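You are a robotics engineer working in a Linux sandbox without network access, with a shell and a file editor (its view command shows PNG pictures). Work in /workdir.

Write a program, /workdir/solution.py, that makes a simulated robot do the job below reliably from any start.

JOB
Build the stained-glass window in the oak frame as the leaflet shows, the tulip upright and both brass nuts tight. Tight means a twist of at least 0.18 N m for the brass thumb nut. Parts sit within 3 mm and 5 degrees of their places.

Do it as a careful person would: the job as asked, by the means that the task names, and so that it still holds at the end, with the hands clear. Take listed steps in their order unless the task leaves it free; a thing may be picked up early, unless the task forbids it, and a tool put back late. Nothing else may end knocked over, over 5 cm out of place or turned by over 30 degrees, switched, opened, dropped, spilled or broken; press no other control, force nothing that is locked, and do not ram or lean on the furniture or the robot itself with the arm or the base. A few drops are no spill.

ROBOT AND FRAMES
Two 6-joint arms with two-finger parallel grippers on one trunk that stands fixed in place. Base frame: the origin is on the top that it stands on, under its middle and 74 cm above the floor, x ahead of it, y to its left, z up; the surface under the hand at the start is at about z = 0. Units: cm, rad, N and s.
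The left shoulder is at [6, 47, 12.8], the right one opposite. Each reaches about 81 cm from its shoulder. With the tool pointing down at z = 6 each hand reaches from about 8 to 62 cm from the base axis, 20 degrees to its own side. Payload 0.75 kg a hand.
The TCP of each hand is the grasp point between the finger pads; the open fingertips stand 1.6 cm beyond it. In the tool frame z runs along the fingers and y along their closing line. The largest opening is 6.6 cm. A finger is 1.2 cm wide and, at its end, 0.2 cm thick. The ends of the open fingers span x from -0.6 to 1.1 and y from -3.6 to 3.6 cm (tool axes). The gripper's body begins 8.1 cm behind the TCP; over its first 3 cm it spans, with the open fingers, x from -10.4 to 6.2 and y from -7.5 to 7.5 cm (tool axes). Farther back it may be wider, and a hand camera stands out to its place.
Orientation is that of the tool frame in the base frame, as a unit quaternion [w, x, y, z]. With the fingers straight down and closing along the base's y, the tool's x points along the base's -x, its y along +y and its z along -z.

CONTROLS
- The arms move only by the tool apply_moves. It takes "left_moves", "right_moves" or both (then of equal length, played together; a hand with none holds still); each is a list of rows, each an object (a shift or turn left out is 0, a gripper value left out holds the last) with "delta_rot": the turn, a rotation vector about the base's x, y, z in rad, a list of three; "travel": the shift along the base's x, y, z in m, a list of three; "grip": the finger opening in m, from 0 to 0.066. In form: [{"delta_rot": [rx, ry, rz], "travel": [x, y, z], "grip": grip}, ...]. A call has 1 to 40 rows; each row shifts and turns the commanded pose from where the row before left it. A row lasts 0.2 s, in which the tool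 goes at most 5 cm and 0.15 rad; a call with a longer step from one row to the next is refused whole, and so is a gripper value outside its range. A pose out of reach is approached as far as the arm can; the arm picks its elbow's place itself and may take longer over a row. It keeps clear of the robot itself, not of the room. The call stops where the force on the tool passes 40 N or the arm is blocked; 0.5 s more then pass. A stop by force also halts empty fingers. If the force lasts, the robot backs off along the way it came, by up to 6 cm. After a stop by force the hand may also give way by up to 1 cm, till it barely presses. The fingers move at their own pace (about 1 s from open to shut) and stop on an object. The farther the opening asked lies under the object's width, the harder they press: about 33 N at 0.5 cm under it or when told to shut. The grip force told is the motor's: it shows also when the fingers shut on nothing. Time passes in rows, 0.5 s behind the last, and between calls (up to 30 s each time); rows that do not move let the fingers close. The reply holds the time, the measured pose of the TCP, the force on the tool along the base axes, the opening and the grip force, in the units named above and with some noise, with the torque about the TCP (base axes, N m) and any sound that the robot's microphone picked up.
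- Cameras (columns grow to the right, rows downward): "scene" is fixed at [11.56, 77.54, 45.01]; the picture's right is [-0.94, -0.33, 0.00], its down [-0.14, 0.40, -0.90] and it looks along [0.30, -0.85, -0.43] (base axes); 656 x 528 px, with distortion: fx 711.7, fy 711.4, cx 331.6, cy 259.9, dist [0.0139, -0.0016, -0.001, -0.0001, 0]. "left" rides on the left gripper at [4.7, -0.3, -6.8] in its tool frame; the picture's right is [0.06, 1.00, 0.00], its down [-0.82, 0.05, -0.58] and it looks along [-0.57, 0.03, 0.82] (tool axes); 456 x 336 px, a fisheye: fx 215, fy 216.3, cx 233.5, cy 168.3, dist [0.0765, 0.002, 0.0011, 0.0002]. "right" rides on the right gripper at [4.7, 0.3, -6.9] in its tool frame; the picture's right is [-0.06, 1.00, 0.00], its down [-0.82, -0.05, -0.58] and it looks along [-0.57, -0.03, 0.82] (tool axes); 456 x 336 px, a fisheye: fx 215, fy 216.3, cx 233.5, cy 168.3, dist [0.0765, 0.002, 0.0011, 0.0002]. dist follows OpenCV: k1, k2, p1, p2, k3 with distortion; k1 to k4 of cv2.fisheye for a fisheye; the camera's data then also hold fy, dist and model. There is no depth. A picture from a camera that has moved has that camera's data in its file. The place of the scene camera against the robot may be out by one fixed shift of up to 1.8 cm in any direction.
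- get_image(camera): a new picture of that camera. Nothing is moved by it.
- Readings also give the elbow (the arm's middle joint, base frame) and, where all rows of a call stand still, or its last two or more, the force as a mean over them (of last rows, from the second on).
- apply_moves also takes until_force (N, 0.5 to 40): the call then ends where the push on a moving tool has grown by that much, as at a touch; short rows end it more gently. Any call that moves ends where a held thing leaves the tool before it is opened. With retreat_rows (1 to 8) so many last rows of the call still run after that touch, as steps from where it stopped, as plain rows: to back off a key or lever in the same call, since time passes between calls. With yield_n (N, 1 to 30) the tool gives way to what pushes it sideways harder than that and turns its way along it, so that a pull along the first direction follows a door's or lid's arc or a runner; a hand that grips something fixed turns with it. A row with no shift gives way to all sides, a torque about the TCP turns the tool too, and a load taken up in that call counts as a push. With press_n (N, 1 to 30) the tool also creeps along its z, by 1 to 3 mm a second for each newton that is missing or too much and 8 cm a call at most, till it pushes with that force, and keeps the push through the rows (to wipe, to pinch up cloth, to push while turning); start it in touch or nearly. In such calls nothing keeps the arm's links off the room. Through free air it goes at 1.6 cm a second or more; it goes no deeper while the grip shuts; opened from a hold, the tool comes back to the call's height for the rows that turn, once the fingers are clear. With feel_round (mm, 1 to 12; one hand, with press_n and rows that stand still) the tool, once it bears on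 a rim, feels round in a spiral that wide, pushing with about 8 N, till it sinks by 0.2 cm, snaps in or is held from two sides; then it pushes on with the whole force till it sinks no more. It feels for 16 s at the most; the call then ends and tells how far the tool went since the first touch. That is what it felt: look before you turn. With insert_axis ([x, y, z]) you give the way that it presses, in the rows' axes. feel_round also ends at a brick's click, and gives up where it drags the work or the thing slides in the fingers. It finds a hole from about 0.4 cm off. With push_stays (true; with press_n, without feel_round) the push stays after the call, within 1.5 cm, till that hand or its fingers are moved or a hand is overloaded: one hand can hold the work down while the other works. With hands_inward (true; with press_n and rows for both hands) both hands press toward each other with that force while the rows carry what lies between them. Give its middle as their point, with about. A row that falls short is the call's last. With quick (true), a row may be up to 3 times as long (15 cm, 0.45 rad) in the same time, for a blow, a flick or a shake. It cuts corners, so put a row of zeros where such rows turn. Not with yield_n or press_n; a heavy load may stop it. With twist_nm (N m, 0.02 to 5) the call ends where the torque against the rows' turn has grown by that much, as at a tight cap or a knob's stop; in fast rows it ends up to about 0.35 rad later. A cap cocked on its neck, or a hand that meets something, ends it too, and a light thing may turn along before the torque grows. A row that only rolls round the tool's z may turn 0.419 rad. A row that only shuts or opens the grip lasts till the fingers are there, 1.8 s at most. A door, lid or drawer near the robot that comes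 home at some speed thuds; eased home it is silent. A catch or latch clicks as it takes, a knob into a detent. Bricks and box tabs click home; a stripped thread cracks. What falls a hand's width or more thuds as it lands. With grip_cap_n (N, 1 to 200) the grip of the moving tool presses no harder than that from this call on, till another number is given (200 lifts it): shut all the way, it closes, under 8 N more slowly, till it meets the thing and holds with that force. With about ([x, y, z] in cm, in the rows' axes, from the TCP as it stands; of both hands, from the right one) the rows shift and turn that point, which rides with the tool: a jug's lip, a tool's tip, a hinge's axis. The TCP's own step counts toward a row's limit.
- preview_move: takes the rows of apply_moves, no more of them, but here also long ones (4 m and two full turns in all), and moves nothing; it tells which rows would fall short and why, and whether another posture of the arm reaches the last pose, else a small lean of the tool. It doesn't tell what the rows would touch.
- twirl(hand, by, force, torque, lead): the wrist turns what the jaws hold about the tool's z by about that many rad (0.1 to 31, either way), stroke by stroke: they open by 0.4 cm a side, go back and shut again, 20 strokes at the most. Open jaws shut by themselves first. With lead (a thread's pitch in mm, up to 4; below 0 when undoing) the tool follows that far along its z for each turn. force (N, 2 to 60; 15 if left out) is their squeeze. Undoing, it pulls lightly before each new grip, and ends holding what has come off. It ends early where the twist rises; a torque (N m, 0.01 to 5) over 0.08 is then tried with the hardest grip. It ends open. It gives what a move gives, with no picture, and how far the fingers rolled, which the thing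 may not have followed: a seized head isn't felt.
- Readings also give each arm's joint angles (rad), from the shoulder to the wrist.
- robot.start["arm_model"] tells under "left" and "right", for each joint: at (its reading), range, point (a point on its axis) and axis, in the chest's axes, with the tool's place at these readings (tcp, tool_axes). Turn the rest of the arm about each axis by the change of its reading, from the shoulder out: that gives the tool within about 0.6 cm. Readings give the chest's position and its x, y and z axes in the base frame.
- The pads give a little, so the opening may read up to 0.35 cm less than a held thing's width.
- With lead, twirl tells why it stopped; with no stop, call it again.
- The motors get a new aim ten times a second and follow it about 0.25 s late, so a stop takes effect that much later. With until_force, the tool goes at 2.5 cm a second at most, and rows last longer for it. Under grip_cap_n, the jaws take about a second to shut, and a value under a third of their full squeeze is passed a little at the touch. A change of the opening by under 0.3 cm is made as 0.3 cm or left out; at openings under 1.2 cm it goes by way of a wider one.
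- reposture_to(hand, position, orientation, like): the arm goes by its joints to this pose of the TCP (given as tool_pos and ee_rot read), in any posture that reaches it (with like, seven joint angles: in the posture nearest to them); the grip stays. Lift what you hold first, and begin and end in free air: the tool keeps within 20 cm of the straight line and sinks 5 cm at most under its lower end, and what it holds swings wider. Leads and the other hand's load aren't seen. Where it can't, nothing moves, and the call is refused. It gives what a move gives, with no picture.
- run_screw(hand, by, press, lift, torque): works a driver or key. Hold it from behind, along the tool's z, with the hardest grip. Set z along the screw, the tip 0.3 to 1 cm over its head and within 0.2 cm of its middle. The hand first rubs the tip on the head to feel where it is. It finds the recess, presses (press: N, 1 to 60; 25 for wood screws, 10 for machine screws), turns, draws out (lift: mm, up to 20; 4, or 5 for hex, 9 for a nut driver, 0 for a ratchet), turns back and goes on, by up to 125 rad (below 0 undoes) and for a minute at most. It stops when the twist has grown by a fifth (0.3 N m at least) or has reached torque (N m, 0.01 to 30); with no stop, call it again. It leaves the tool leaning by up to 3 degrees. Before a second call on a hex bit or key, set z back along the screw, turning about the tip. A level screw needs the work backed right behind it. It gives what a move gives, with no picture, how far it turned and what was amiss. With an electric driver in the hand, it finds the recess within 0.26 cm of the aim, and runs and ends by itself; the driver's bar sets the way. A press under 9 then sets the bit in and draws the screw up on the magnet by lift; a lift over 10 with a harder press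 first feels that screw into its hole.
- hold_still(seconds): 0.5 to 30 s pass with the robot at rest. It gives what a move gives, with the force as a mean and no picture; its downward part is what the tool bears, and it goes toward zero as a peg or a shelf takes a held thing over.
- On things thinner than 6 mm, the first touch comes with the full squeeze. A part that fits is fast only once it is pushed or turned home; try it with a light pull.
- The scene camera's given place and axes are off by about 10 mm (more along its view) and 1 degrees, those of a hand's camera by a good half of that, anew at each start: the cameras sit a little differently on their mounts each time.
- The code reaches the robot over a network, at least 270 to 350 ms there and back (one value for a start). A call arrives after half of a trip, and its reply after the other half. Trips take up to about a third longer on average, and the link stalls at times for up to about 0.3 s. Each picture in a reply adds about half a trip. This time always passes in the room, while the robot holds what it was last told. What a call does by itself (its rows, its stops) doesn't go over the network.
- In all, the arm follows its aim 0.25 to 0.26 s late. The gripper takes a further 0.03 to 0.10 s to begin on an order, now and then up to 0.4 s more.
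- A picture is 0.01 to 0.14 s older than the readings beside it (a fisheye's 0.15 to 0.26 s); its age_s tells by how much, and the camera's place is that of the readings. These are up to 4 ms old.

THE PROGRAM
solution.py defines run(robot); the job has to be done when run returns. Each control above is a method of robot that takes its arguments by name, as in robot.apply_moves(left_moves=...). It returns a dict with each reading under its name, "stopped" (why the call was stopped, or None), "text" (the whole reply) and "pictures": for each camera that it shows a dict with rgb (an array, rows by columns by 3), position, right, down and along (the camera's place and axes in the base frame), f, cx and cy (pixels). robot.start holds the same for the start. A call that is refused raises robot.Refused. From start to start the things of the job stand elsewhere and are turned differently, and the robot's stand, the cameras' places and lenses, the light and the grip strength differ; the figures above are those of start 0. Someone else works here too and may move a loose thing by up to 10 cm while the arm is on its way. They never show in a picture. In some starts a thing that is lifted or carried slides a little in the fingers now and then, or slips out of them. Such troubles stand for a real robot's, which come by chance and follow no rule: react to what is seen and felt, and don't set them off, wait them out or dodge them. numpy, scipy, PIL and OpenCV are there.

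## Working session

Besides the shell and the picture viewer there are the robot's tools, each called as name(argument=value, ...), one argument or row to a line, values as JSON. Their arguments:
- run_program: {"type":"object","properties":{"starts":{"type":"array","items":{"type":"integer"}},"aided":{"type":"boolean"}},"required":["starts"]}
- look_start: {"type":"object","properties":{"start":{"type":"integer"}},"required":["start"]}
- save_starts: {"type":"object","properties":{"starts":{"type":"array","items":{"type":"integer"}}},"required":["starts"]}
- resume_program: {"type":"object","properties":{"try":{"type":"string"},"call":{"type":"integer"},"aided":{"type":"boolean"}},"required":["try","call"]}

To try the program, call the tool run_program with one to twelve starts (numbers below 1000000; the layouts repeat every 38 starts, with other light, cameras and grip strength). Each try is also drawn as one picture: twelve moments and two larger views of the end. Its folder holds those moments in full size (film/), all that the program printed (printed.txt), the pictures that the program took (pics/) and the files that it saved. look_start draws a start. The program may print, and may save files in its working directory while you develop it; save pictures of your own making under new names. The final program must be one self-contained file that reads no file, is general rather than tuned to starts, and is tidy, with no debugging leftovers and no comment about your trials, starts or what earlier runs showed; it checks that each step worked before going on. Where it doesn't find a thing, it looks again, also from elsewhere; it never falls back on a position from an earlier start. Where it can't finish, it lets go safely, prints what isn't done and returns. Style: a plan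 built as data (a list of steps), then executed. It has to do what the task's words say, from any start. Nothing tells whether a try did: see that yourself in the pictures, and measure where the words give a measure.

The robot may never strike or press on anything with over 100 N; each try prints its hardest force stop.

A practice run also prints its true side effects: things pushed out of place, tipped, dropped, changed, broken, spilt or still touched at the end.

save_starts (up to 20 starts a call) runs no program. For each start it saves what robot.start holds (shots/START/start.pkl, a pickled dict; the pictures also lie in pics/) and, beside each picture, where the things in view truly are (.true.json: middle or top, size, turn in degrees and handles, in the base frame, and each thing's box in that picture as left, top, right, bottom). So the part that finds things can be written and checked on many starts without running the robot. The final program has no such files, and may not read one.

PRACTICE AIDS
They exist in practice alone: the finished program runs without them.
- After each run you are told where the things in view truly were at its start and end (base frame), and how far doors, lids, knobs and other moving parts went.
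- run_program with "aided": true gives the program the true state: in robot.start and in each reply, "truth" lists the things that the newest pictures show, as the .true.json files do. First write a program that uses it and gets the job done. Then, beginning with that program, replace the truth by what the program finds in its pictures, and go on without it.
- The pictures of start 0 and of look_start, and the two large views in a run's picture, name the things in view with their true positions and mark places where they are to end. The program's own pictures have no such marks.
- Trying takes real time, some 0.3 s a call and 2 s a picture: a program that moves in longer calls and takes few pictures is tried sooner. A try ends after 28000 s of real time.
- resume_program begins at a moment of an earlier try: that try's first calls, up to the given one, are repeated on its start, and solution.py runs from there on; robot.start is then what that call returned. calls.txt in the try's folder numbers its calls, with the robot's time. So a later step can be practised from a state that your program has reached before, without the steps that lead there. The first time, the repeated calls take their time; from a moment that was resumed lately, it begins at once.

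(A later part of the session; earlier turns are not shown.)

```bash
cd /workdir && cat src/30_vision.py src/35_kinds.py src/40_world.py
```

```text
# ---------------------------------------------------------------- pictures

# Material, then mean and deviation of (log red/green, log blue/green, log green) against the table's.
COLOURS = (
    (TABLE, (0.00, 0.00, 0.00), (0.035, 0.045, 0.25)),
    (TABLE, (0.02, -0.03, -0.45), (0.04, 0.06, 0.25)),
    (OAK, (0.37, -0.22, 0.05), (0.06, 0.09, 0.22)),
    (OAK, (0.47, -0.38, -0.35), (0.06, 0.10, 0.28)),
    (OAK, (0.58, -0.52, -0.90), (0.08, 0.13, 0.35)),
    (PLY, (0.25, -0.08, 0.22), (0.05, 0.07, 0.18)),
    (PLY, (0.35, -0.20, -0.10), (0.06, 0.09, 0.25)),
    (PLY, (0.48, -0.38, -0.65), (0.08, 0.12, 0.30)),
    (LEAD, (0.13, 0.11, -0.45), (0.05, 0.06, 0.28)),
    (LEAD, (0.08, 0.03, -1.05), (0.06, 0.07, 0.30)),
    (LEAD, (0.23, -0.02, -0.85), (0.07, 0.08, 0.32)),
    (BRASS, (0.40, -0.75, -0.30), (0.10, 0.20, 0.40)),
    (BRASS, (0.20, -0.70, -0.55), (0.08, 0.24, 0.35)),
    (BRASS, (0.20, -0.35, 0.30), (0.07, 0.14, 0.18)),
    (BLACK, (0.15, 0.05, -1.45), (0.07, 0.09, 0.42)),
    (PAPER, (0.15, 0.06, 0.28), (0.045, 0.055, 0.22)),
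    (GLASS, (0.04, 0.02, 0.12), (0.055, 0.06, 0.28)),
)
COLOUR_LOW, COLOUR_STEP, COLOUR_BINS = np.array([-0.3, -1.4, -2.4]), np.array([0.02, 0.03, 0.1]), (56, 60, 32)


def colour_table():
    """How well each colour suits each material, from 0 to 255."""
    grid = np.indices(COLOUR_BINS).reshape(3, -1).T * COLOUR_STEP + COLOUR_LOW
    table = np.zeros((ANY + 1, len(grid)), np.float32)
    table[ANY] = 0.6
    for material, mean, deviation in COLOURS:
        table[material] = np.maximum(table[material], 1 / (1 + (norm((grid - mean) / deviation) / 2.3) ** 6))
    return (255 * table).astype(np.uint8)


SUITS = colour_table()


def log_colours(rgb):
    level = np.log(cv2.GaussianBlur(rgb.astype(np.float32), (0, 0), 0.7) + 10)
    return np.dstack([level[..., 0] - level[..., 1], level[..., 2] - level[..., 1], level[..., 1]])


def table_colour(rgb, known=None):
    """The table's colour in a picture: the greenest colour that is common there."""
    colours = log_colours(rgb)[::3, ::3].reshape(-1, 3)
    colours = colours[colours[:, 2] > 4.3]
    centre = known
    if known is None:
        centre = np.median(colours[colours[:, 0] <= np.percentile(colours[:, 0], 30)], 0)
    for _ in range(3):
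        near = colours[norm((colours - centre) / (0.06, 0.09, 0.7)) < 1]
        if len(near) < 500:
            break
        centre = np.median(near, 0)
    return centre


def gradients(image):
    """The products of a colour image's slopes along its columns and rows."""
    dx, dy = (cv2.Sobel(image, cv2.CV_32F, *order, scale=1 / 8) for order in ((1, 0), (0, 1)))
    return [np.einsum('ijk,ijk->ij', a, b) for a, b in ((dx, dx), (dx, dy), (dy, dy))]


def look_up(image, pixels):
    pixels = pixels.astype(np.float32)
    return cv2.remap(image, pixels[..., 0], pixels[..., 1], cv2.INTER_LINEAR, borderMode=cv2.BORDER_REPLICATE)


class View:
    """A fisheye picture, with where its camera stood and what is thought to be in it."""

    def __init__(self, picture, table):
        self.rgb, self.table = picture['rgb'], table
        self.size = np.array(self.rgb.shape[1::-1])
        self.focal = np.array([picture['f'], picture['fy']])
        self.centre = np.array([picture['cx'], picture['cy']])
        self.bend = np.r_[np.array(picture['dist'])[::-1], 1.0]
        self.pose, self.robot_parts = np.eye(4), []
        self.arm = self.joints = self.opening = self.other = None

    def project(self, points):
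        """Pixels of points in the camera's frame."""
        radius = np.hypot(points[..., 0], points[..., 1]) + 1e-9
        angle = np.arctan2(radius, points[..., 2])
        return points[..., :2] * (angle * np.polyval(self.bend, angle ** 2) / radius)[..., None] * self.focal + self.centre

    def pixels(self, points):
        return self.project(carry(invert(self.pose), points))

    def rays(self, pixels):
        flat = (pixels - self.centre) / self.focal
        radius = angle = norm(flat) + 1e-9
        for _ in range(6):
            angle = radius / np.polyval(self.bend, angle ** 2)
        return np.c_[flat * (np.sin(angle) / radius)[:, None], np.cos(angle)] @ self.pose[:3, :3].T

    def shows(self, pixels, border=4):
        return ((pixels > border) & (pixels < self.size - 1 - border)).all(-1) & (norm(pixels - self.centre) < 250)

    @functools.lru_cache(3)
    def colours(self):
        return log_colours(self.rgb) - self.table.astype(np.float32)

    @functools.lru_cache(4)
    def tones(self):
        return cv2.GaussianBlur(self.rgb.astype(np.float32), (0, 0), 0.5)

    @functools.lru_cache(18)
    def materials(self, blur):
        """For each material a map of how well the pixels suit it."""
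        if blur:
            return np.array([cv2.GaussianBlur(layer, (0, 0), blur) for layer in self.materials(0)])
        bins = np.rint((self.colours() - COLOUR_LOW) / COLOUR_STEP).astype(int)
        return SUITS[:, np.ravel_multi_index(tuple(bins.transpose(2, 0, 1)), COLOUR_BINS, mode='clip')]

    @functools.lru_cache(18)
    def edges(self, blur):
        """For eight directions a map of the edges that run across them."""
        if blur:
            return np.array([cv2.convertScaleAbs(cv2.GaussianBlur(layer, (0, 0), blur), alpha=1 + 0.25 * blur)
                             for layer in self.edges(0)])
        xx, xy, yy = gradients(cv2.GaussianBlur(22 * np.sqrt(self.tones() + 8), (0, 0), 0.7))
        angles = np.arange(8, dtype=np.float32)[:, None, None] * np.float32(np.pi / 8)
        cos, sin = np.cos(angles), np.sin(angles)
        across = np.sqrt(np.abs(cos * cos * xx + 2 * cos * sin * xy + sin * sin * yy))
        clear = np.maximum(across - 1.5 * np.roll(across, 4, 0) - 1, 0)
        return (255 * clear / (clear + 6)).astype(np.uint8)

    def cast(self, rays, scene):
        """What each ray meets first: its depth, its index in the scene (or -1), material and normal."""
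        origin = self.pose[:3, 3]
        depth = np.where(rays[:, 2] < -1e-3, -origin[2] / np.minimum(rays[:, 2], -1e-3), 1e3)
        spot = origin + rays * depth[:, None]
        material = np.where((spot[:, 0] > 0) & (spot[:, 0] < 64) & (np.abs(spot[:, 1] + 10) < 49), TABLE, ANY)
        owner, normal = np.full(len(rays), -1), np.tile(Z, (len(rays), 1))
        for number, (shape, place) in enumerate(scene):
            which, hit, plane = shape.cast(carry(invert(place), origin), rays @ place[:3, :3], depth)
            depth[which], owner[which], material[which] = hit, number, shape.paint[plane]
            normal[which] = shape.planes[plane, :3] @ place[:3, :3].T
        return depth, owner, material, normal


class Outline:
    """The edge points of a shape that a view should show, with the materials on their two sides."""

    def __init__(self, view, shape, place, others, wanted=None, gap=3.5):
        self.view, self.place = view, place
        relative = invert(view.pose) @ place
        sight = shape.points - invert(relative)[:3, 3]
        distance = norm(sight)
        facing = np.einsum('nij,nj->ni', shape.sides, sight) < 0
        scale = view.focal[0] * norm(np.cross(shape.tangents, sight)) / distance ** 2
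        use = np.where(shape.soft, facing[:, 0] != facing[:, 1], facing.any(1)) & (shape.spacing * scale > gap)
        use &= view.shows(view.project(carry(relative, shape.points)))
        if wanted is not None:
            use &= wanted(shape.points)
        index = np.flatnonzero(use)
        self.points, self.tangents = shape.points[index], shape.tangents[index]
        pixels, normals = self.projected(place)
        probes = np.concatenate([pixels, pixels - 1.4 * normals, pixels + 1.4 * normals])
        depth, owner, material, normal = (a.reshape(3, len(index), *a.shape[1:]) for a in
                                          view.cast(view.rays(probes), [(shape, place)] + others + view.robot_parts))
        distance = distance[index]
        seen = (depth[0] > distance - 0.06) & (owner[1:] == 0).any(0)
        seen &= ~((owner[1:] > 0) & (depth[1:] < distance - 0.8)).any(0)
        distinct = material[1] != material[2]
        bent = np.einsum('ni,ni->n', normal[1], normal[2]) < 0.9
        seen &= distinct | bent | (np.abs(depth[1] - depth[2]) > 1.0)
        weight = np.where(distinct, 1.0, np.where(bent, 0.45, 0.2))
        weight *= np.where(carry(place, self.points)[:, 2] < 0.15, 0.4, 1.0)
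        self.points, self.tangents, self.weight = self.points[seen], self.tangents[seen], weight[seen]
        self.left, self.right, self.index = material[1, seen], material[2, seen], index[seen]
        self.edge = shape.edge[self.index]

    def projected(self, place):
        relative = invert(self.view.pose) @ place
        pixels = self.view.project(carry(relative, self.points))
        along = unit(self.view.project(carry(relative, self.points + 0.01 * self.tangents)) - pixels)
        return pixels, along[:, ::-1] * (-1, 1)

    def slopes(self, place):
        """How the pixels move with a twist of the shape."""
        relative = invert(self.view.pose) @ place
        moves = np.concatenate([np.broadcast_to(np.eye(3), (len(self.points), 3, 3)),
                                np.cross(np.eye(3), self.points[:, None])], 1)
        moved = self.view.project(carry(relative, self.points[:, None] + 1e-4 * moves))
        return ((moved - self.view.project(carry(relative, self.points))[:, None]) / 1e-4).transpose(0, 2, 1)

    def rate(self, place, twists, blur):
        """A rough mark for how well each of many twists of the shape suits the picture."""
        pick = slice(None, None, len(self.points) // 220 + 1)
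        pixels, normals = (a[pick] for a in self.projected(place))
        moved = pixels + (twists @ self.slopes(place)[pick].reshape(-1, 6).T).reshape(len(twists), -1, 2)
        width, height = self.view.size

        def read(maps, layer, offset):
            at = np.rint(moved + offset * normals).astype(np.int32)
            index = (layer * height + at[..., 1].clip(0, height - 1)) * width + at[..., 0].clip(0, width - 1)
            return maps.ravel()[index] * np.float32(1 / 255)

        materials, left, right, reach = self.view.materials(blur), self.left[pick], self.right[pick], 1 + blur
        direction = np.rint(np.arctan2(normals[:, 1], normals[:, 0]) * 8 / np.pi).astype(int) % 8
        on_left, on_right = read(materials, left, -reach), read(materials, right, reach)
        mark = read(self.view.edges(blur), direction, 0) * (0.4 + on_left * on_right) + 0.3 * (on_left + on_right)
        mark -= 0.25 * (left != right) * (read(materials, left, reach) + read(materials, right, -reach))
        return mark @ self.weight[pick] * pick.step

    def measure(self, place, reach):
        """For each point: how far off the picture's edge lies, how clear it is, and the slope of that offset."""
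        pixels, normals = self.projected(place)
        steps = np.arange(-reach - 2, reach + 2.01, 0.5)
        line = pixels[:, None] + steps[:, None] * normals[:, None]
        along = normals[:, None, ::-1] * (-1.3, 1.3)
        tones = sum(look_up(self.view.tones(), line + k * along) for k in (-1, 0, 1)) / 3
        contrast = norm(tones[:, 5:-3] - tones[:, 3:-5])
        width, height = self.view.size
        at = np.rint(line).astype(int).clip(0, (width - 1, height - 1))
        suits = [self.view.materials(0)[side[:, None], at[..., 1], at[..., 0]] / 255 for side in (self.left, self.right)]
        support = np.sqrt((0.15 + 0.85 * np.maximum(suits[0][:, :-8], suits[0][:, 1:-7]))
                          * (0.15 + 0.85 * np.maximum(suits[1][:, 8:], suits[1][:, 7:-1])))
        strength = contrast * 11 / np.sqrt(tones[:, 4:-4].mean(2) + 8)
        steps, clear = steps[4:-4], support * np.maximum(strength - 2, 0) / (strength + 6)
        peak = np.zeros(contrast.shape, bool)
        peak[:, 1:-1] = (contrast[:, 1:-1] >= contrast[:, :-2]) & (contrast[:, 1:-1] > contrast[:, 2:])
        best = (peak * clear * np.exp(-0.5 * (steps / (0.7 * reach)) ** 2)).argmax(1).clip(1, len(steps) - 2)
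        rows = np.arange(len(best))
        before, top, after = (contrast[rows, best + k] for k in (-1, 0, 1))
        offset = steps[best] + 0.25 * np.clip((before - after) / (before - 2 * top + after - 1e-6), -1, 1)
        return offset, (peak * clear)[rows, best], np.einsum('ni,nij->nj', normals, self.slopes(place))


Fit = namedtuple('Fit', 'place information pull quality amount')
LEAST_DOUBT = spread(*[0.002] * 3, *[0.01] * 3)
MODEL_DOUBT = spread(*[0.012] * 3, *[0.03] * 3)


def outlines_of(views, shape, place, others, wanted=None):
    outlines = [Outline(view, shape, place, others, wanted) for view in views]
    return [outline for outline in outlines if len(outline.points) > 3]


def search(outlines, place, covariance, offset):
    """The twist that suits the pictures best, by ever narrower random trials about the prior's `offset`."""
    slopes = np.concatenate([outline.slopes(place) for outline in outlines])
    firmness = np.linalg.inv(covariance)
    twist, doubt = np.zeros(6), covariance * 1.5
    for _ in range(7):
        reach = np.sqrt(np.einsum('nij,jk,nik->n', slopes, doubt, slopes).mean())
        blur = 5.0 if reach > 14 else 2.5 if reach > 5 else 1.0
        trials = twist + RANDOM.standard_normal((500, 6)) @ np.linalg.cholesky(doubt).T
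        trials[0] = twist
        marks = sum(outline.rate(place, trials, blur) for outline in outlines)
        marks -= 0.4 * np.einsum('ni,ij,nj->n', trials - offset, firmness, trials - offset)
        best = trials[np.argsort(-marks)[:25]]
        twist, doubt = best[:12].mean(0), np.cov(best.T) * 1.3 + doubt * 0.04
        if reach < 1.2:
            break
    return twist


def fit(views, shape, expected, covariance, others, wanted=None):
    """Fits a shape to pictures, from its expected pose and the covariance of that (in its own frame)."""
    place, covariance = expected, covariance + LEAST_DOUBT
    outlines = outlines_of(views, shape, place, others, wanted)
    for share in (1.0, 0.2):
        if not outlines:
            break
        slopes = np.concatenate([outline.slopes(place) for outline in outlines])
        if np.einsum('nij,jk,nik->n', slopes, covariance * share, slopes).mean() < (1.0 if share == 1 else 8.0):
            break
        offset = twist_of(invert(place) @ expected)
        place = place @ twisted(search(outlines, place, covariance * share, offset * share))
        outlines = outlines_of(views, shape, place, others, wanted)
    if not outlines:
        return Fit(expected, np.zeros((6, 6)), np.zeros(6), 0.0, 0.0)
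    firmness = np.linalg.inv(covariance)
    weight = np.concatenate([outline.weight for outline in outlines])
    crowd = np.concatenate([np.bincount(outline.edge)[outline.edge] for outline in outlines])
    trust = weight / (0.2 ** 2 + 0.2 ** 2 * crowd)
    for reach, scale in ((3.0, 1.2), (2.5, 0.8), (2.0, 0.6), (2.0, 0.5)):
        offset, clear, slope = (np.concatenate(a) for a in zip(*[o.measure(place, reach) for o in outlines]))
        step, back = np.zeros(6), twist_of(invert(place) @ expected)
        for _ in range(3):
            strength = trust * clear / (1 + ((offset - slope @ step) / scale) ** 2)
            information = slope.T @ (strength[:, None] * slope)
            step = np.linalg.solve(information + firmness, slope.T @ (strength * offset) + firmness @ back)
        place = place @ twisted(step)
    offset = offset - slope @ step
    agree = np.minimum(clear / 0.5, 1) * np.exp(-0.5 * (offset / 0.7) ** 2)
    return Fit(place, information, slope.T @ (strength * offset), agree @ weight / weight.sum(), weight.sum())


# ---------------------------------------------------------------- the things of the job

# A thing rests in one of a few ways. Each gives its pose against the middle of its footprint, the
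# footprint's length, width and height, how far the pose may be off that, and how rare it is.
Rest = namedtuple('Rest', 'place footprint doubt rarity', defaults=(0.0,))
# A grip is the tool's pose against the thing, the width between the fingers and how poor the hold is.
Grip = namedtuple('Grip', 'tool width cost places')
# The twins of a kind are the turns that leave its shape as it is.
Kind = namedtuple('Kind', 'name shape material rests twins grips', defaults=((), ()))
RARE = 0.05
PAD = np.array([0.35, 0.0, 0.9])
FLAT = spread(0.9, 0.9, 0.01, 0.03, 0.03, 3.5)
BOTH_WAYS = np.eye(4), turn(Z, np.pi)


def grips(closing, along, width, spots, leans, depth=np.inf, places=True):
    """Grips on spots of (x, y, z, cost) that close along one axis and come along another, leaned about the first.

    The fingertips go no farther along the second axis than `depth`.
    """
    result = []
    for (*spot, cost), lean, y in itertools.product(spots, leans, (closing, -closing)):
        z = carry(turn(closing, lean * DEG), along)
        axes = np.stack([np.cross(y, z), y, z], 1)
        tool = pose(axes, spot - axes @ PAD)
        too_deep = (carry(tool, np.array([(-0.3, 0, FINGERTIP), (0.97, 0, FINGERTIP)])) @ along).max() - depth
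        result.append(Grip(shift(*-along * max(too_deep, 0)) @ tool, width, cost, places))
    return result


def half_turns(middle):
    return [shift(z=middle) @ turn(axis, np.pi) @ shift(z=-middle) for axis in (0 * X, X, Y, Z)]


FRAME = Kind('oak frame', Shape(frame_solids()), OAK, [Rest(np.eye(4), (26.0, 8.6, BASE_TOP), FLAT)])
RACK = Kind('pane rack', Shape(rack_solids()), PLY, [Rest(np.eye(4), (16.0, 22.0, BOARD_TOP), FLAT)])
BOARD = Kind('strip board', Shape(board_solids()), PLY, [Rest(way, (16.0, 25.0, BOARD_TOP), FLAT) for way in BOTH_WAYS])
LEAFLET = Kind('leaflet', Shape(leaflet_solids(), 0.4), PAPER, [])
RAIL = Kind(
    'top rail', Shape(rail_solids()), OAK,
    [Rest(shift(z=RAIL_LIP + 0.1), (23.6, 2.4, 1.6), spread(0.6, 0.4, 0.4, 4, 2.5, 2.5))]
    + [Rest(way @ shift(y=0.2, z=0.9) @ turn(X, 22 * DEG), (23.6, 2.4, 1.6), spread(0.6, 0.4, 0.4, 4, 1.5, 2.5), 0.02)
       for way in BOTH_WAYS],
    BOTH_WAYS,
    grips(Y, -Z, 2.4, [(0, 0, 0.8, 0), (3, 0, 0.8, 1), (6, 0, 0.8, 3)], range(-60, 61, 10)))
NUT = Kind(
    'brass nut', Shape(nut_solids()), BRASS,
    [Rest(np.eye(4), (2.3, 2.3, 1.2), spread(0.4, 0.4, 0.2, 3, 3, 0.1))],
    [turn(Z, angle * DEG) for angle in range(0, 360, 15)],
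    grips(Y, -Z, 2.56, [(0, 0, 0.85, 0)], range(0, 61, 10), -0.3))
SHORT = Kind(
    'short strip', Shape(short_solids()), LEAD,
    [Rest(shift(z=0.6), (5.6, 1.1, 0.8), spread(0.4, 0.3, 0.25, 5, 8, 5)),
     Rest(shift(z=0.45) @ turn(X, np.pi / 2), (5.6, 1.1, 0.8), spread(0.4, 0.25, 0.3, 5, 5, 8), 0.04)],
    half_turns(0.0),
    grips(Y, -Z, 0.9, [(0, 0, 0.4, 0), (1.2, 0, 0.4, 1)], range(-50, 51, 10), 0.38)
    + grips(Z, -Y, 1.2, [(0, 0.2, 0, 1), (1.6, 0.2, 0, 0)], range(-45, 46, 15), 0.25, places=False))
LONG = Kind(
    'long strip', Shape(long_solids()), LEAD, [], half_turns(LONG_LENGTH / 2),
    grips(X, -Z, 1.2, [(0, 0, 9.2, 0), (0, 0, 12, 1), (0, 0, 15, 2)], range(50, 91, 10))
    + grips(X, -Z, 1.2, [(0, 0, 17.3, 3)], range(0, 91, 15))
    + grips(Y, -Z, 0.9, [(0, 0, 17.3, 3)], range(0, 91, 15)))
PANE = Kind(
    'pane', Shape(pane_solids()), GLASS, [], BOTH_WAYS,
    grips(Y, -Z, 0.4, [(0, 0, 6.8, 0), (1.3, 0, 6.8, 0.5)], range(-50, 51, 10))
    + grips(Y, -Z, 0.4, [(2.0, 0, 3.8, 0), (2.0, 0, 2.2, 0.5), (2.0, 0, 5.5, 0.5)], range(45, 106, 15), places=False)
    + grips(X, -Z, 6.0, [(0, 0, 6.2, 2), (0, 0, 4.5, 2)], range(30, 91, 15), places=False))


# ---------------------------------------------------------------- what is known

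class Body:
    """Something with a pose against its parent, or against the base, and six places in the filter."""

    def __init__(self, slot, kind=None):
        self.slot, self.kind, self.parent, self.place = slot, kind, None, np.eye(4)
        self.name, self.found, self.built = kind and kind.name, False, False

    def world(self):
        return self.parent.world() @ self.place if self.parent else self.place

    def known(self):
        return self.parent.known() if self.parent else self.found

    def middle(self):
        return carry(self.world(), self.kind.shape.middle)

    def slope(self, size):
        """The twist, in the base frame, that each entry of the filter gives it."""
        result = self.parent.slope(size) if self.parent else np.zeros((6, size))
        result[:, self.slot] += adjoint(self.world())
        return result

    def correct(self, step):
        self.place = self.place @ twisted(step[self.slot])


class Arm(Body):
    """An arm. Its joints are off their readings by fixed amounts; `place` is the rest of the tool's error."""

    OFFSET_DOUBT = np.diag((np.array([0.6, 0.4, 0.4, 2.3, 2.0, 2.3]) * DEG) ** 2)
    REST_DOUBT = spread(0.13, 0.13, 0.13, 0.2, 0.2, 0.2)

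    def __init__(self, world, side, start):
        super().__init__(world.allot(self.REST_DOUBT))
        self.side, self.offset_slot, self.offsets = side, world.allot(self.OFFSET_DOUBT), np.zeros(6)
        self.joints = solve_joints(side, tool_reading(side, start))
        self.command, self.opening = self.joints + slackness(side, self.joints)[0][0], start[side + '_grip_width']
        self.mount = invert(tool_reading(side, start)) @ camera_pose(start['pictures'][side])
        self.camera = Body(world.allot(spread(0.55, 0.55, 0.55, 0.5, 0.5, 0.5)))
        self.camera.parent, self.camera.place = self, self.mount
        self.load, self.table, self.other, self.found = None, None, None, True

    def tool_at(self, joints):
        return tool_pose(self.side, joints + self.offsets) @ self.place

    def joints_for(self, tools):
        """The readings at which the tool truly has these poses."""
        return solve_joints(self.side, tools @ invert(self.place)) - self.offsets

    def world(self):
        return self.tool_at(self.joints)

    def slope(self, size):
        result = super().slope(size)
        result[:, self.offset_slot] = joint_twists(link_poses(self.side, self.joints + self.offsets)[0])
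        return result

    def correct(self, step):
        super().correct(step)
        self.offsets = self.offsets + step[self.offset_slot]

    def shapes(self, joints=None):
        """Its links and its hand, for the other arm to see and to keep clear of."""
        links = link_poses(self.side, (self.joints if joints is None else joints) + self.offsets)[0]
        return [(UPPER_SHAPE, links[UPPER]), (FORE_SHAPE, links[FORE]),
                (hand_shape(round(self.opening, 1)), links[TOOL] @ self.place)]


class World:
    """The arms and the things, with one covariance over the errors of them all."""

    def __init__(self, start):
        self.covariance, self.things = np.zeros((0, 0)), []
        self.arms = left, right = [Arm(self, side, start) for side in SHOULDERS]
        left.other, right.other = right, left
        self.room = room_shapes(unseen=True)

    def parts(self):
        return self.things + self.arms + [arm.camera for arm in self.arms]

    def allot(self, covariance):
        self.covariance = block_diag(self.covariance, covariance)
        return slice(len(self.covariance) - 6, len(self.covariance))

    def add(self, kind, parent=None, place=np.eye(4), covariance=np.zeros((6, 6))):
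        thing = Body(self.allot(covariance), kind)
        thing.parent, thing.place = parent, place
        self.things.append(thing)
        return thing

    def reset(self, thing, parent, place, covariance):
        """Sets a pose anew, forgetting what was known of it."""
        thing.parent, thing.place, thing.found = parent, place, True
        self.covariance[thing.slot], self.covariance[:, thing.slot] = 0, 0
        self.loosen(thing, covariance)

    def loosen(self, body, covariance):
        self.covariance[body.slot, body.slot] += covariance

    def slope(self, body, against=None):
        """How the filter's entries move a body against another, as a twist in its own frame."""
        size = len(self.covariance)
        return adjoint(invert(body.world())) @ (body.slope(size) - (against.slope(size) if against else 0))

    def doubt(self, body, against=None):
        slope = self.slope(body, against)
        return slope @ self.covariance @ slope.T

    def attach(self, thing, parent):
        """Gives a thing another parent where it is."""
        change = np.eye(len(self.covariance))
        change[thing.slot] = self.slope(thing, parent)
        self.covariance = change @ self.covariance @ change.T
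        thing.place, thing.parent = (invert(parent.world()) if parent else np.eye(4)) @ thing.world(), parent

    def relabel(self, thing, twin):
        """Gives a thing other axes, which leave its shape where it is."""
        change = np.eye(len(self.covariance))
        change[thing.slot, thing.slot] = adjoint(invert(twin))
        thing.place, self.covariance = thing.place @ twin, change @ self.covariance @ change.T

    def arm_moved(self, arm, joints):
        """Takes a new reading; the farther the arm went, the less its last error tells."""
        way = norm(joints - arm.joints)
        kept = np.exp(-way / 6 - (way / 0.8) ** 2)
        arm.joints, arm.place = joints, twisted(kept * twist_of(arm.place))
        self.covariance[arm.slot] *= kept
        self.covariance[:, arm.slot] *= kept
        self.loosen(arm, (1 - kept ** 2) * arm.REST_DOUBT)

    def learn(self, body, camera, seen):
        """Takes in a fit of a body that a camera has seen."""
        relative, total = invert(camera.world()) @ seen.place, np.zeros(len(self.covariance))
        for _ in range(3):
            slope = self.slope(body, camera)
            link = self.covariance @ slope.T
            gain = link @ np.linalg.inv(np.eye(6) + seen.information @ (slope @ link + MODEL_DOUBT))
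            miss = twist_of(invert(body.world()) @ camera.world() @ relative) + slope @ total
            step = gain @ (seen.information @ miss + seen.pull) - total
            total += step
            for part in self.parts():
                part.correct(step)
            if np.abs(step).max() < 0.005:
                break
        self.covariance -= gain @ seen.information @ link.T
        self.covariance = (self.covariance + self.covariance.T) / 2

    def save(self):
        return self.covariance.copy(), [(part, dict(vars(part))) for part in self.parts()]

    def restore(self, state):
        self.covariance = state[0].copy()
        for part, values in state[1]:
            vars(part).update(values)

    def shapes(self, without=()):
        return [(thing.kind.shape, thing.world()) for thing in self.things if thing.known() and thing not in without]

    def obstacles(self, arm, without=()):
        return self.room + self.shapes((arm.load, *without)) + arm.other.shapes()
```

```bash
cd /workdir && cat src/45_clear.py src/50_motion.py src/55_eyes.py
```

```text
# ---------------------------------------------------------------- keeping clear

UPPER_SHAPE = Shape([box(3.0, 4.5, (0, 25), BLACK), box((-3.0, 9.0), 6.5, (25, 33.5), BLACK)], 1.0)
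FORE_SHAPE = Shape([box(3.2, 4.8, (-3, 20), BLACK), box(3.5, 3.8, (20, 33.5), BLACK)], 1.0)
ARM_BALLS = ((UPPER, [(0, 0, 17), (1.5, -3.3, 29.5), (1.5, 3.3, 29.5)], 5.2),
             (FORE, [(0, 0, z) for z in range(0, 31, 5)], 5.6))
ARM_RADII = np.concatenate([[radius] * len(centres) for _, centres, radius in ARM_BALLS])


def room_shapes(side_wall=-60.0, front_wall=66.0, neighbour=42.0, unseen=False):
    """The table, the walls, the trunk and the next kit; with `unseen`, also all that may stand on the table."""
    solids = [box(200, 200, (-50, 0), TABLE), box(200, (side_wall - 50, side_wall), 200, ANY),
              box((front_wall, front_wall + 50), 200, 200, ANY), box((20, 80), (neighbour, 90), (0, 17), ANY)]
    if unseen:
        solids += [box((12, 80), (-35, 45), (0, 22.5), ANY), box((48, 80), (-15, 45), (0, 27), ANY)]
    trunk = [(lathe([(5.5, 0), (5.5, 90)], BLACK, sides=12), np.eye(4))]
    trunk += [(lathe([(10.5, 0), (10.5, 8), (8.5, 16)], BLACK, sides=12), shift(*at[:2])) for at in SHOULDERS.values()]
    return [(Shape([solid], 20.0), np.eye(4)) for solid in solids] + [(Shape([s], 1.0), at) for s, at in trunk]


def separation(moving, places, fixed, cap):
    """The gap between two shapes, for many poses of the first in the frame of the second."""
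    gaps = fixed.gaps(carry(places, moving.corners), cap)
    centres = carry(places, moving.middle[None])[:, 0]
    reach = np.ptp(centres, axis=0) / 2 + norm(moving.half) + cap
    rim = fixed.rim[(np.abs(fixed.rim - (centres.min(0) + centres.max(0)) / 2) < reach).all(1)]
    return np.minimum(gaps, moving.gaps(carry(invert(places), rim), cap)) if len(rim) else gaps


def shape_clearance(moving, places, obstacles, cap):
    """The gap between a shape and the obstacles, for many poses of it, up to `cap`."""
    gaps, centres = np.full(len(places), float(cap)), carry(places, moving.middle[None])[:, 0]
    for shape, place in obstacles:
        back = invert(place)
        near = (shape.rough_distance(carry(back, centres)) < norm(moving.half) + cap) & (gaps > -0.3)
        if near.any():
            gaps[near] = np.minimum(gaps[near], separation(moving, back @ places[near], shape, cap))
    return gaps


def clearance(arm, joints, obstacles, opening=None, load=None, cap=3.0):
    """The gap between an arm and the obstacles for rows of readings; `load` is a shape and its pose in the hand."""
    links = link_poses(arm.side, joints + arm.offsets)
    balls = np.concatenate([carry(links[:, link], np.array(centres, float)) for link, centres, _ in ARM_BALLS], 1)
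    tools, hand = links[:, TOOL] @ arm.place, hand_shape(round(arm.opening if opening is None else opening, 1))
    gaps = shape_clearance(hand, tools, obstacles, cap)
    if load:
        gaps = np.minimum(gaps, shape_clearance(load[0], tools @ load[1], obstacles, cap))
    for shape, place in obstacles:
        if norm(place[:2, 3] - SHOULDERS[arm.side][:2]) > 0.01:
            gaps = np.minimum(gaps, shape.gaps(carry(invert(place), balls), cap, ARM_RADII))
    return gaps


JOINT_REACH = np.array([50.0, 45.0, 40.0, 22.0, 24.0, 12.0])


def way_between(a, b):
    """Roughly how far, in cm, the hand goes between two sets of joint angles."""
    return norm((a - b) * JOINT_REACH)


def find_path(arm, goal, obstacles, load=None, margin=2.5):
    """Joint angles that lead from the arm's posture to the goal, clear of the obstacles; or None."""
    ends = np.array([arm.joints, goal])
    end_gaps = clearance(arm, ends, obstacles, load=load, cap=margin)
    low, high = joint_limits(arm.side)

    def free_part(a, b):
        """The points from a toward b, as far as they are clear."""
        points = np.linspace(a, b, int(way_between(a, b) / 2.0) + 2)[1:]
        need = np.minimum(margin, (end_gaps - 0.2 + 0.12 * way_between(points[:, None], ends)).min(1))
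        for first in range(0, len(points), 24):
            part = slice(first, first + 24)
            blocked = clearance(arm, points[part], obstacles, load=load, cap=margin) < need[part] - 1e-6
            if blocked.any():
                return points[:first + blocked.argmax()], False
        return points, True

    def grow(tree, toward):
        nearest = min(tree, key=lambda branch: way_between(branch[-1], toward))
        points, whole = free_part(nearest[-1], toward)
        if len(points) > 1 or whole:
            tree += [nearest + [point] for point in points[::-1][0 if whole else 1::8][::-1]]
        return whole

    def straighten(path):
        for _ in range(10):
            dense = np.concatenate([np.linspace(a, b, 4, endpoint=False) for a, b in zip(path, path[1:])] + [path[-1:]])
            i, j = np.sort(RANDOM.integers(len(dense), size=2))
            if j // 4 > i // 4 and j % 4 + (j // 4 - i // 4 - 1) and free_part(dense[i], dense[j])[1]:
                path = path[:(i + 3) // 4] + [dense[i], dense[j]] + path[j // 4 + 1:]
        return path

    if free_part(*ends)[1]:
        return list(ends)
    trees = [[ends[0]]], [[ends[1]]]
    for tree, end in zip(trees, ends):
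        tool = arm.tool_at(end)
        for way in (-tool[:3, 2], Z):
            for distance in (4, 8, 13):
                grow(tree, arm.joints_for(shift(*way * distance) @ tool).clip(low, high))
    for attempt in range(150):
        side, wide = attempt % 2, min(0.1 + attempt / 60, 1.0)
        sample = ends[side] + RANDOM.uniform(0, wide) * (ends[1 - side] - ends[side])
        sample += RANDOM.uniform(0.1, 0.9) * np.array([0, -0.8, 0, 0, -0.2, 0]) + RANDOM.normal(0, 0.7 * wide, 6)
        count = len(trees[side])
        grow(trees[side], sample.clip(low, high))
        if len(trees[side]) > count and grow(trees[1 - side], trees[side][-1][-1]):
            return straighten(trees[0][-1] + trees[1][-1][-2::-1])
    return None


# ---------------------------------------------------------------- moving


def paced(side, points, step, spin):
    """Points along a dense path of joint angles, one for each row, that start and end gently."""
    tools = link_poses(side, points)[:, TOOL]
    turns = norm(Rotation.from_matrix(tools[1:, :3, :3] @ tools[:-1, :3, :3].swapaxes(1, 2)).as_rotvec())
    effort = np.max([norm(np.diff(tools[:, :3, 3], axis=0)) / step, turns / spin,
                     np.abs(np.diff(points, axis=0)).max(1) / (1.5 * spin)], 0)
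    effort = np.r_[0, np.cumsum(effort + 1e-9)]
    speeds = np.r_[0.25, 0.65, np.ones(max(0, int(np.ceil(effort[-1] - 1.8)))), 0.65, 0.25]
    marks = np.cumsum(speeds) / speeds.sum() * effort[-1]
    return np.array([np.interp(marks, effort, column) for column in points.T]).T


def straight(arm, start, end, count=12):
    """The readings along the straight way between two poses of the tool."""
    return arm.joints_for(np.array([blend(start, end, share) for share in np.linspace(0, 1, count)]))


class Driver:
    """Moves the arms, and makes up for their sag and for the friction in their joints."""

    def __init__(self, robot, world):
        self.robot, self.world = robot, world

    def take(self, reply):
        for arm in self.world.arms:
            self.world.arm_moved(arm, solve_joints(arm.side, tool_reading(arm.side, reply)))
            arm.opening = reply[arm.side + '_grip_width']
        return reply

    def play(self, arm, rows, **options):
        """Plays rows, and tells whether they ran to their end."""
        for first in range(0, len(rows), 40):
            try:
                reply = self.take(self.robot.apply_moves(**{arm.side + '_moves': rows[first:first + 40]}, **options))
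            except self.robot.Refused as refusal:
                raise Trouble(f'a move was refused: {refusal}')
            if reply['stopped'] or 'out of reach' in reply['text']:
                arm.command = arm.joints + slackness(arm.side, arm.joints)[0][0]
                return False
        return True

    def command(self, arm, commands, still=2, grip=None, **options):
        tools = link_poses(arm.side, np.r_[[arm.command], commands])[:, TOOL]
        steps = np.diff(np.round(tools[:, :3, 3] - tools[0, :3, 3], 2), axis=0) / 100
        rows = [{'travel': list(step), 'delta_rot': list(twist_of(b @ invert(a))[3:])}
                for step, a, b in zip(steps, tools, tools[1:])] + [{} for _ in range(still)]
        if grip is not None:
            rows[0]['grip'] = grip / 100
        arm.command = commands[-1].copy()
        return self.play(arm, rows, **options)

    def follow(self, arm, joints, touching=False, **options):
        """Leads the readings through these rows of joint angles."""
        start, lead, commands = arm.joints, np.zeros(6), []
        for a, b, sag, friction in zip(np.r_[[start], joints], joints, *slackness(arm.side, joints)):
            lead = np.clip(lead + (b - a) / 0.0015, -1, 1)
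            commands.append(b + sag + friction * lead)
        whole = self.command(arm, np.array(commands), **options)
        if whole and not touching:
            self.anchor(arm, lead * (np.abs(lead) == 1) * (np.abs(joints - start).max(0) > 0.004))
        return whole

    def anchor(self, arm, turned):
        """Corrects what is thought to be commanded by where the joints came to rest, given how they last turned."""
        (sag,), (friction,) = slackness(arm.side, arm.joints)
        arm.command += 0.7 * np.abs(turned) * (arm.joints + sag + friction * turned - arm.command)
        arm.command = arm.command.clip(arm.joints + sag - 1.3 * friction, arm.joints + sag + 1.3 * friction)

    def glide(self, arm, target, step=1.2, **options):
        """Moves the tool straight to a pose."""
        points = straight(arm, arm.world(), target)
        if joint_room(arm.side, points).min() < -0.06:
            raise Trouble('a pose is out of reach')
        return self.follow(arm, paced(arm.side, points, step, 0.06 * step), **options)

    def settle(self, arm, target, onward, **options):
        """Brings the tool to a pose such that every joint arrives turning as it will on the way onward."""
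        goal = arm.joints_for(target)
        way = arm.joints_for(shift(*onward) @ target) - goal
        before = goal - np.where(way < 0, -1, 1) * np.maximum(np.abs(way), 0.005)
        legs = [paced(arm.side, np.linspace(a, b, 12), 1.2, 0.07) for a, b in ((arm.joints, before), (before, goal))]
        return self.follow(arm, np.concatenate(legs), **options)

    def travel(self, arm, goal, without=(), **options):
        """Brings an arm to these readings, round whatever is in the way."""
        load = arm.load and (arm.load.kind.shape, arm.load.place)
        for margin in (2.5, 1.8, 1.2):
            path = find_path(arm, goal, self.world.obstacles(arm, without), load, margin)
            if path is None:
                continue
            legs = [paced(arm.side, np.linspace(a, b, 30), 1.5 * margin, 0.12) for a, b in zip(path, path[1:])]
            if self.follow(arm, np.concatenate(legs), **options):
                return
        raise Trouble(f'the {arm.side} arm finds no way')

    def park(self, arm):
        outward = np.sign(SHOULDERS[arm.side][1])
        goal = solve_joints(arm.side, shift(30, 42 * outward, 33) @ turn(Z, -0.3 * outward) @ turn(Y, np.pi - 0.3))
        if way_between(arm.joints, goal) > 6:
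            self.travel(arm, goal)

    def grip(self, arm, opening, **options):
        self.play(arm, [{'grip': opening / 100}, {}], **options)


# ---------------------------------------------------------------- looking

class Ground:
    """The table from above, put together from several views, at some height over whatever things rest on."""

    CORNER, SIZE = np.array([-8.0, -76.0]), np.array([82.0, 136.0])

    def __init__(self, views, scene, height, material, cell):
        self.cell = cell
        grid = self.CORNER + cell * np.indices((self.SIZE / cell).astype(int)[::-1])[::-1].transpose(1, 2, 0)
        points = np.dstack([grid, support_height(scene, grid.reshape(-1, 2)).reshape(grid.shape[:2]) + height])
        total, self.weight = np.zeros((*grid.shape[:2], 4), np.float32), np.full(grid.shape[:2], 1e-6, np.float32)
        for view in views:
            pixels, sight = view.pixels(points), norm(points - view.pose[:3, 3])
            coarse = 4.0 * np.indices(view.size[::-1] // 4)[::-1].reshape(2, -1).T
            depth = view.cast(view.rays(coarse), view.robot_parts + scene)[0].reshape(view.size[::-1] // 4)
            free = look_up(cv2.erode(depth.astype(np.float32), np.ones((3, 3))), pixels / 4) > sight - 4
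            weight = (view.shows(pixels) & free) * (view.pose[2, 3] / sight) ** 2 * (30 / sight) ** 3
            total += weight[..., None] * look_up(np.dstack([view.colours(), view.materials(0)[material]]), pixels)
            self.weight += weight
        total /= self.weight[..., None]
        self.seen, self.points = self.weight > 0.01, points
        self.suits = np.where(self.seen, total[..., 3] / 255, 0.3).astype(np.float32)
        slopes = gradients(cv2.GaussianBlur(total[..., :3] * np.float32((3, 2, 1)), (0, 0), 0.8))
        inside = cv2.erode(self.seen.astype(np.uint8), np.ones((5, 5)))
        self.edges = [inside * part / (slopes[0] + slopes[2] + 0.05 ** 2) for part in slopes]

    def matches(self, length, width, count, wanted=None):
        """The poses at which a rectangle of the material suits it best, with their marks."""
        rim = min(0.6 + 0.15 * width, 2.0)
        reach = int((np.hypot(length, width) / 2 + 2 * rim) / self.cell)
        y, x = self.cell * (np.indices((2 * reach + 1,) * 2) - reach)
        angles = np.arange(0, np.pi, np.clip(0.7 * width / length, 3 * DEG, 6 * DEG if length > 3 else 45 * DEG))
        best, heading = np.full(self.suits.shape, -1, np.float32), np.zeros(self.suits.shape)
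        for angle in angles:
            cos, sin = np.cos(angle), np.sin(angle)
            u, v = np.abs(cos * x + sin * y) - length / 2, np.abs(cos * y - sin * x) - width / 2
            out = np.maximum(u, v)
            inside, ring, band = out < 0, (out > 0.3 * rim) & (out < 1.3 * rim), np.exp(-(out / (0.35 * rim)) ** 2)
            nx, ny = np.where(u > v, cos, -sin), np.where(u > v, sin, cos)
            kernels = [inside / inside.sum() - 0.6 * ring / ring.sum()]
            kernels += [0.8 * band / band.sum() * part for part in (nx * nx - 0.3, 2 * nx * ny, ny * ny - 0.3)]
            marks = sum(cv2.filter2D(layer, -1, kernel.astype(np.float32))
                        for layer, kernel in zip([self.suits] + self.edges, kernels))
            heading[marks > best] = angle
            best = np.maximum(best, marks)
        if wanted:
            best[~wanted(self.points)] = -1
        for _ in range(count):
            at = np.unravel_index(best.argmax(), best.shape)
            yield best[at], shift(*self.points[at][:2]) @ turn(Z, heading[at])
            best[norm(self.points[..., :2] - self.points[at][:2]) < 1.0 + 0.25 * length] = -1


def support_height(scene, spots):
    """The height of the table, or of the board or base on it, under these spots."""
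    height = np.zeros(len(spots))
    for shape, place in scene:
        for kind in (FRAME, RACK, BOARD):
            if shape is kind.shape:
                length, width, top = kind.rests[0].footprint
                local = carry(invert(place), np.c_[spots, height])[:, :2]
                height[(np.abs(local) < (length / 2, width / 2)).all(1)] = top
    return height


def in_sight(eye, points, scene):
    """The share of the points that nothing hides from there."""
    rays, hidden = unit(points - eye), np.zeros(len(points), bool)
    for shape, place in scene:
        hidden[shape.cast(carry(invert(place), eye), rays @ place[:3, :3], norm(points - eye) - 1.5)[0]] = True
    return 1 - hidden.mean()


class Eyes:
    """Takes pictures and brings what they show into the filter."""

    def __init__(self, robot, world, driver):
        self.robot, self.world, self.driver = robot, world, driver

    def snap(self, arm, picture=None):
        picture = picture or self.robot.get_image(camera=arm.side)['pictures'][arm.side]
        self.world.arm_moved(arm, solve_joints(arm.side, camera_pose(picture) @ invert(arm.mount)))
        arm.table = table_colour(picture['rgb'], arm.table)
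        view = View(picture, arm.table)
        view.arm, view.joints, view.opening, view.other = arm, arm.joints, arm.opening, arm.other.shapes()
        return self.aim(view)

    def aim(self, view):
        """Gives a view the pose that is now thought right for it."""
        tool = view.arm.tool_at(view.joints)
        view.pose = tool @ view.arm.camera.place
        view.robot_parts = [(finger_shape(round(view.opening, 1)), tool)] + view.other + self.world.room[-3:]
        return view

    @contextlib.contextmanager
    def back_at(self, view):
        """Lets the filter go back to the posture in which a view was taken."""
        now = view.arm.joints
        self.world.arm_moved(view.arm, view.joints)
        yield self.aim(view)
        self.world.arm_moved(view.arm, now)

    def measure_fingers(self, view):
        """Learns from the fingers' outline how the camera sits on its mount."""
        arm = view.arm
        with self.back_at(view):
            view.robot_parts = []
            seen = fit([view], finger_shape(round(view.opening, 2)), arm.world(), self.world.doubt(arm, arm.camera), [],
                       lambda points: points[:, 2] > -2.3)
            if seen.quality > 0.6:
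                self.world.learn(arm, arm.camera, seen._replace(information=seen.information / 3, pull=seen.pull / 3))
        return seen

    def measure(self, view, thing, enough=0.45):
        """Fits a thing to a view, and learns from that if it suits."""
        with self.back_at(view):
            seen = fit([view], thing.kind.shape, thing.world(), self.world.doubt(thing, view.arm.camera),
                       self.world.shapes([thing]))
            if seen.quality > enough and seen.amount > 6:
                self.world.learn(thing, view.arm.camera, seen)
        return seen

    def best_views(self, views, thing, count):
        """The views that show most of a thing."""
        others = self.world.shapes([thing])
        amounts = [Outline(self.aim(view), thing.kind.shape, thing.world(), others).weight.sum() for view in views]
        return [views[i] for i in np.argsort(amounts)[::-1][:count] if amounts[i] > 6]

    def try_out(self, thing, place, covariance, views):
        """Supposes a thing to be about there. Gives how well the views bear that out, and the filter after them."""
        before = self.world.save()
        self.world.reset(thing, None, place, covariance)
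        fits = []
        for view in self.best_views(views, thing, 3):
            fits.append(self.measure(view, thing, 0.3))
            if fits[0].quality < 0.3:
                break
        quality = sum(seen.quality * seen.amount for seen in fits) / (sum(seen.amount for seen in fits) + 10)
        others = self.world.shapes([thing] + [other for other in self.world.things if other.parent is thing])
        overlap = thing.kind.shape.overlap(thing.world(), others)
        after = self.world.save()
        self.world.restore(before)
        return quality - overlap, after

    def suppose(self, thing, place, views, rests, good=0.72):
        """Tries the ways in which a thing may rest about there; gives the best mark and the filter after it."""
        best = -1.0, None
        for rest in rests:
            quality, state = self.try_out(thing, place @ rest.place, rest.doubt, views)
            best = max(best, (quality - rest.rarity, state), key=lambda entry: entry[0])
            if best[0] > good:
                break
        return best

    def find(self, things, views, wanted=None, rare=False):
        """Looks for things of one kind in the views, and tells whether all were found."""
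        kind, spots = things[0].kind, []
        for thing in things:
            thing.found = False
        scene, rests = self.world.shapes(), [rest for rest in kind.rests if rare or rest.rarity < RARE]
        for footprint in dict.fromkeys(rest.footprint for rest in rests):
            length, width, height = footprint
            ground = Ground(list(map(self.aim, views)), scene, height, kind.material, 0.25 if width < 3 else 0.5)
            for mark, place in ground.matches(length, width, len(things) + 3, wanted):
                place[2, 3] = support_height(scene, place[None, :2, 3])[0]
                if rare or place[2, 3] < BASE_TOP:
                    spots.append((0.4 * mark, place, [rest for rest in rests if rest.footprint == footprint]))
        spots.sort(key=lambda spot: -spot[0])
        for thing in things:
            best = 0.72, None, None
            for number, (mark, place, rests) in enumerate(spots):
                if mark + 0.62 < best[0]:
                    break
                quality, state = self.suppose(thing, place, views, rests)
                if quality > 0.36 and mark + quality > best[0]:
                    best = mark + quality, state, number
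            if best[1] is None:
                return False
            self.world.restore(best[1])
            del spots[best[2]]
        return True

    def face_colours(self, pane, views):
        """The colours over a pane's face, and the heights at which they lie."""
        grid = np.array(list(itertools.product(np.linspace(-2.6, 2.6, 12), [0], np.linspace(1.4, 6.2, 14))))
        total, weight = np.zeros(grid.shape), np.zeros(len(grid))
        for view in map(self.aim, views):
            off_face = carry(invert(pane.world()), view.pose[:3, 3])[1]
            points = carry(pane.world(), grid + 0.2 * np.sign(off_face) * Y)
            pixels, sight = view.pixels(points), norm(points - view.pose[:3, 3])
            free = view.cast(view.rays(pixels), self.world.shapes() + view.robot_parts)[0] > sight - 0.3
            share = (free & view.shows(pixels)) * (abs(off_face) / sight ** 2) ** 3
            total += share[:, None] * look_up(view.colours(), pixels[None])[0]
            weight += share
        return total[weight > 0, :2] / weight[weight > 0, None], grid[weight > 0, 2]

    def stances(self, arm, target, distance, rise, count=3000):
        """Random readings at which the camera shows a point above its fingers, and where it then stands."""
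        heading, rise = RANDOM.uniform(0, 2 * np.pi, count), RANDOM.uniform(*rise, count) * DEG
        back = np.c_[np.cos(heading) * np.cos(rise), np.sin(heading) * np.cos(rise), np.sin(rise)]
        right = unit(np.cross(-back, Z))
        angles = np.c_[RANDOM.uniform(-np.pi, np.pi, count), RANDOM.uniform(-24, -14, count) * DEG]
        axes = np.stack([right, np.cross(-back, right), -back], -1) @ Rotation.from_euler('ZX', angles).as_matrix()
        places = target + back * RANDOM.uniform(*distance, (count, 1))
        joints = arm.joints_for(poses(axes, places) @ invert(arm.camera.place))
        usable = joint_room(arm.side, joints) > 0.05
        return joints[usable], places[usable]

    def go_to_see(self, arm, points, distance, rise, dislike=None, keep_off=(), scene=None):
        """Takes the camera to where it sees these points; `dislike` rates the directions from them to it."""
        target = np.mean(points, 0)
        joints, places = self.stances(arm, target, distance, rise)
        cost = 0.5 * norm(places - target) + 0.08 * way_between(joints, arm.joints)
        order = np.argsort(cost + (dislike(unit(places - target)) if dislike else 0))[:400]
        obstacles = self.world.obstacles(arm) + list(keep_off)
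        scene = (self.world.shapes() if scene is None else scene) + self.world.room[-3:] + list(keep_off)
        failures = 0
        for batch in np.array_split(order, 10):
            for index in batch[clearance(arm, joints[batch], obstacles) > 2.4] if len(batch) else ():
                if in_sight(places[index], points, scene) > 0.6:
                    try:
                        self.driver.travel(arm, joints[index])
                        return unit(places[index] - target)
                    except Trouble:
                        failures += 1
                        if failures > 2:
                            return None
        return None
```

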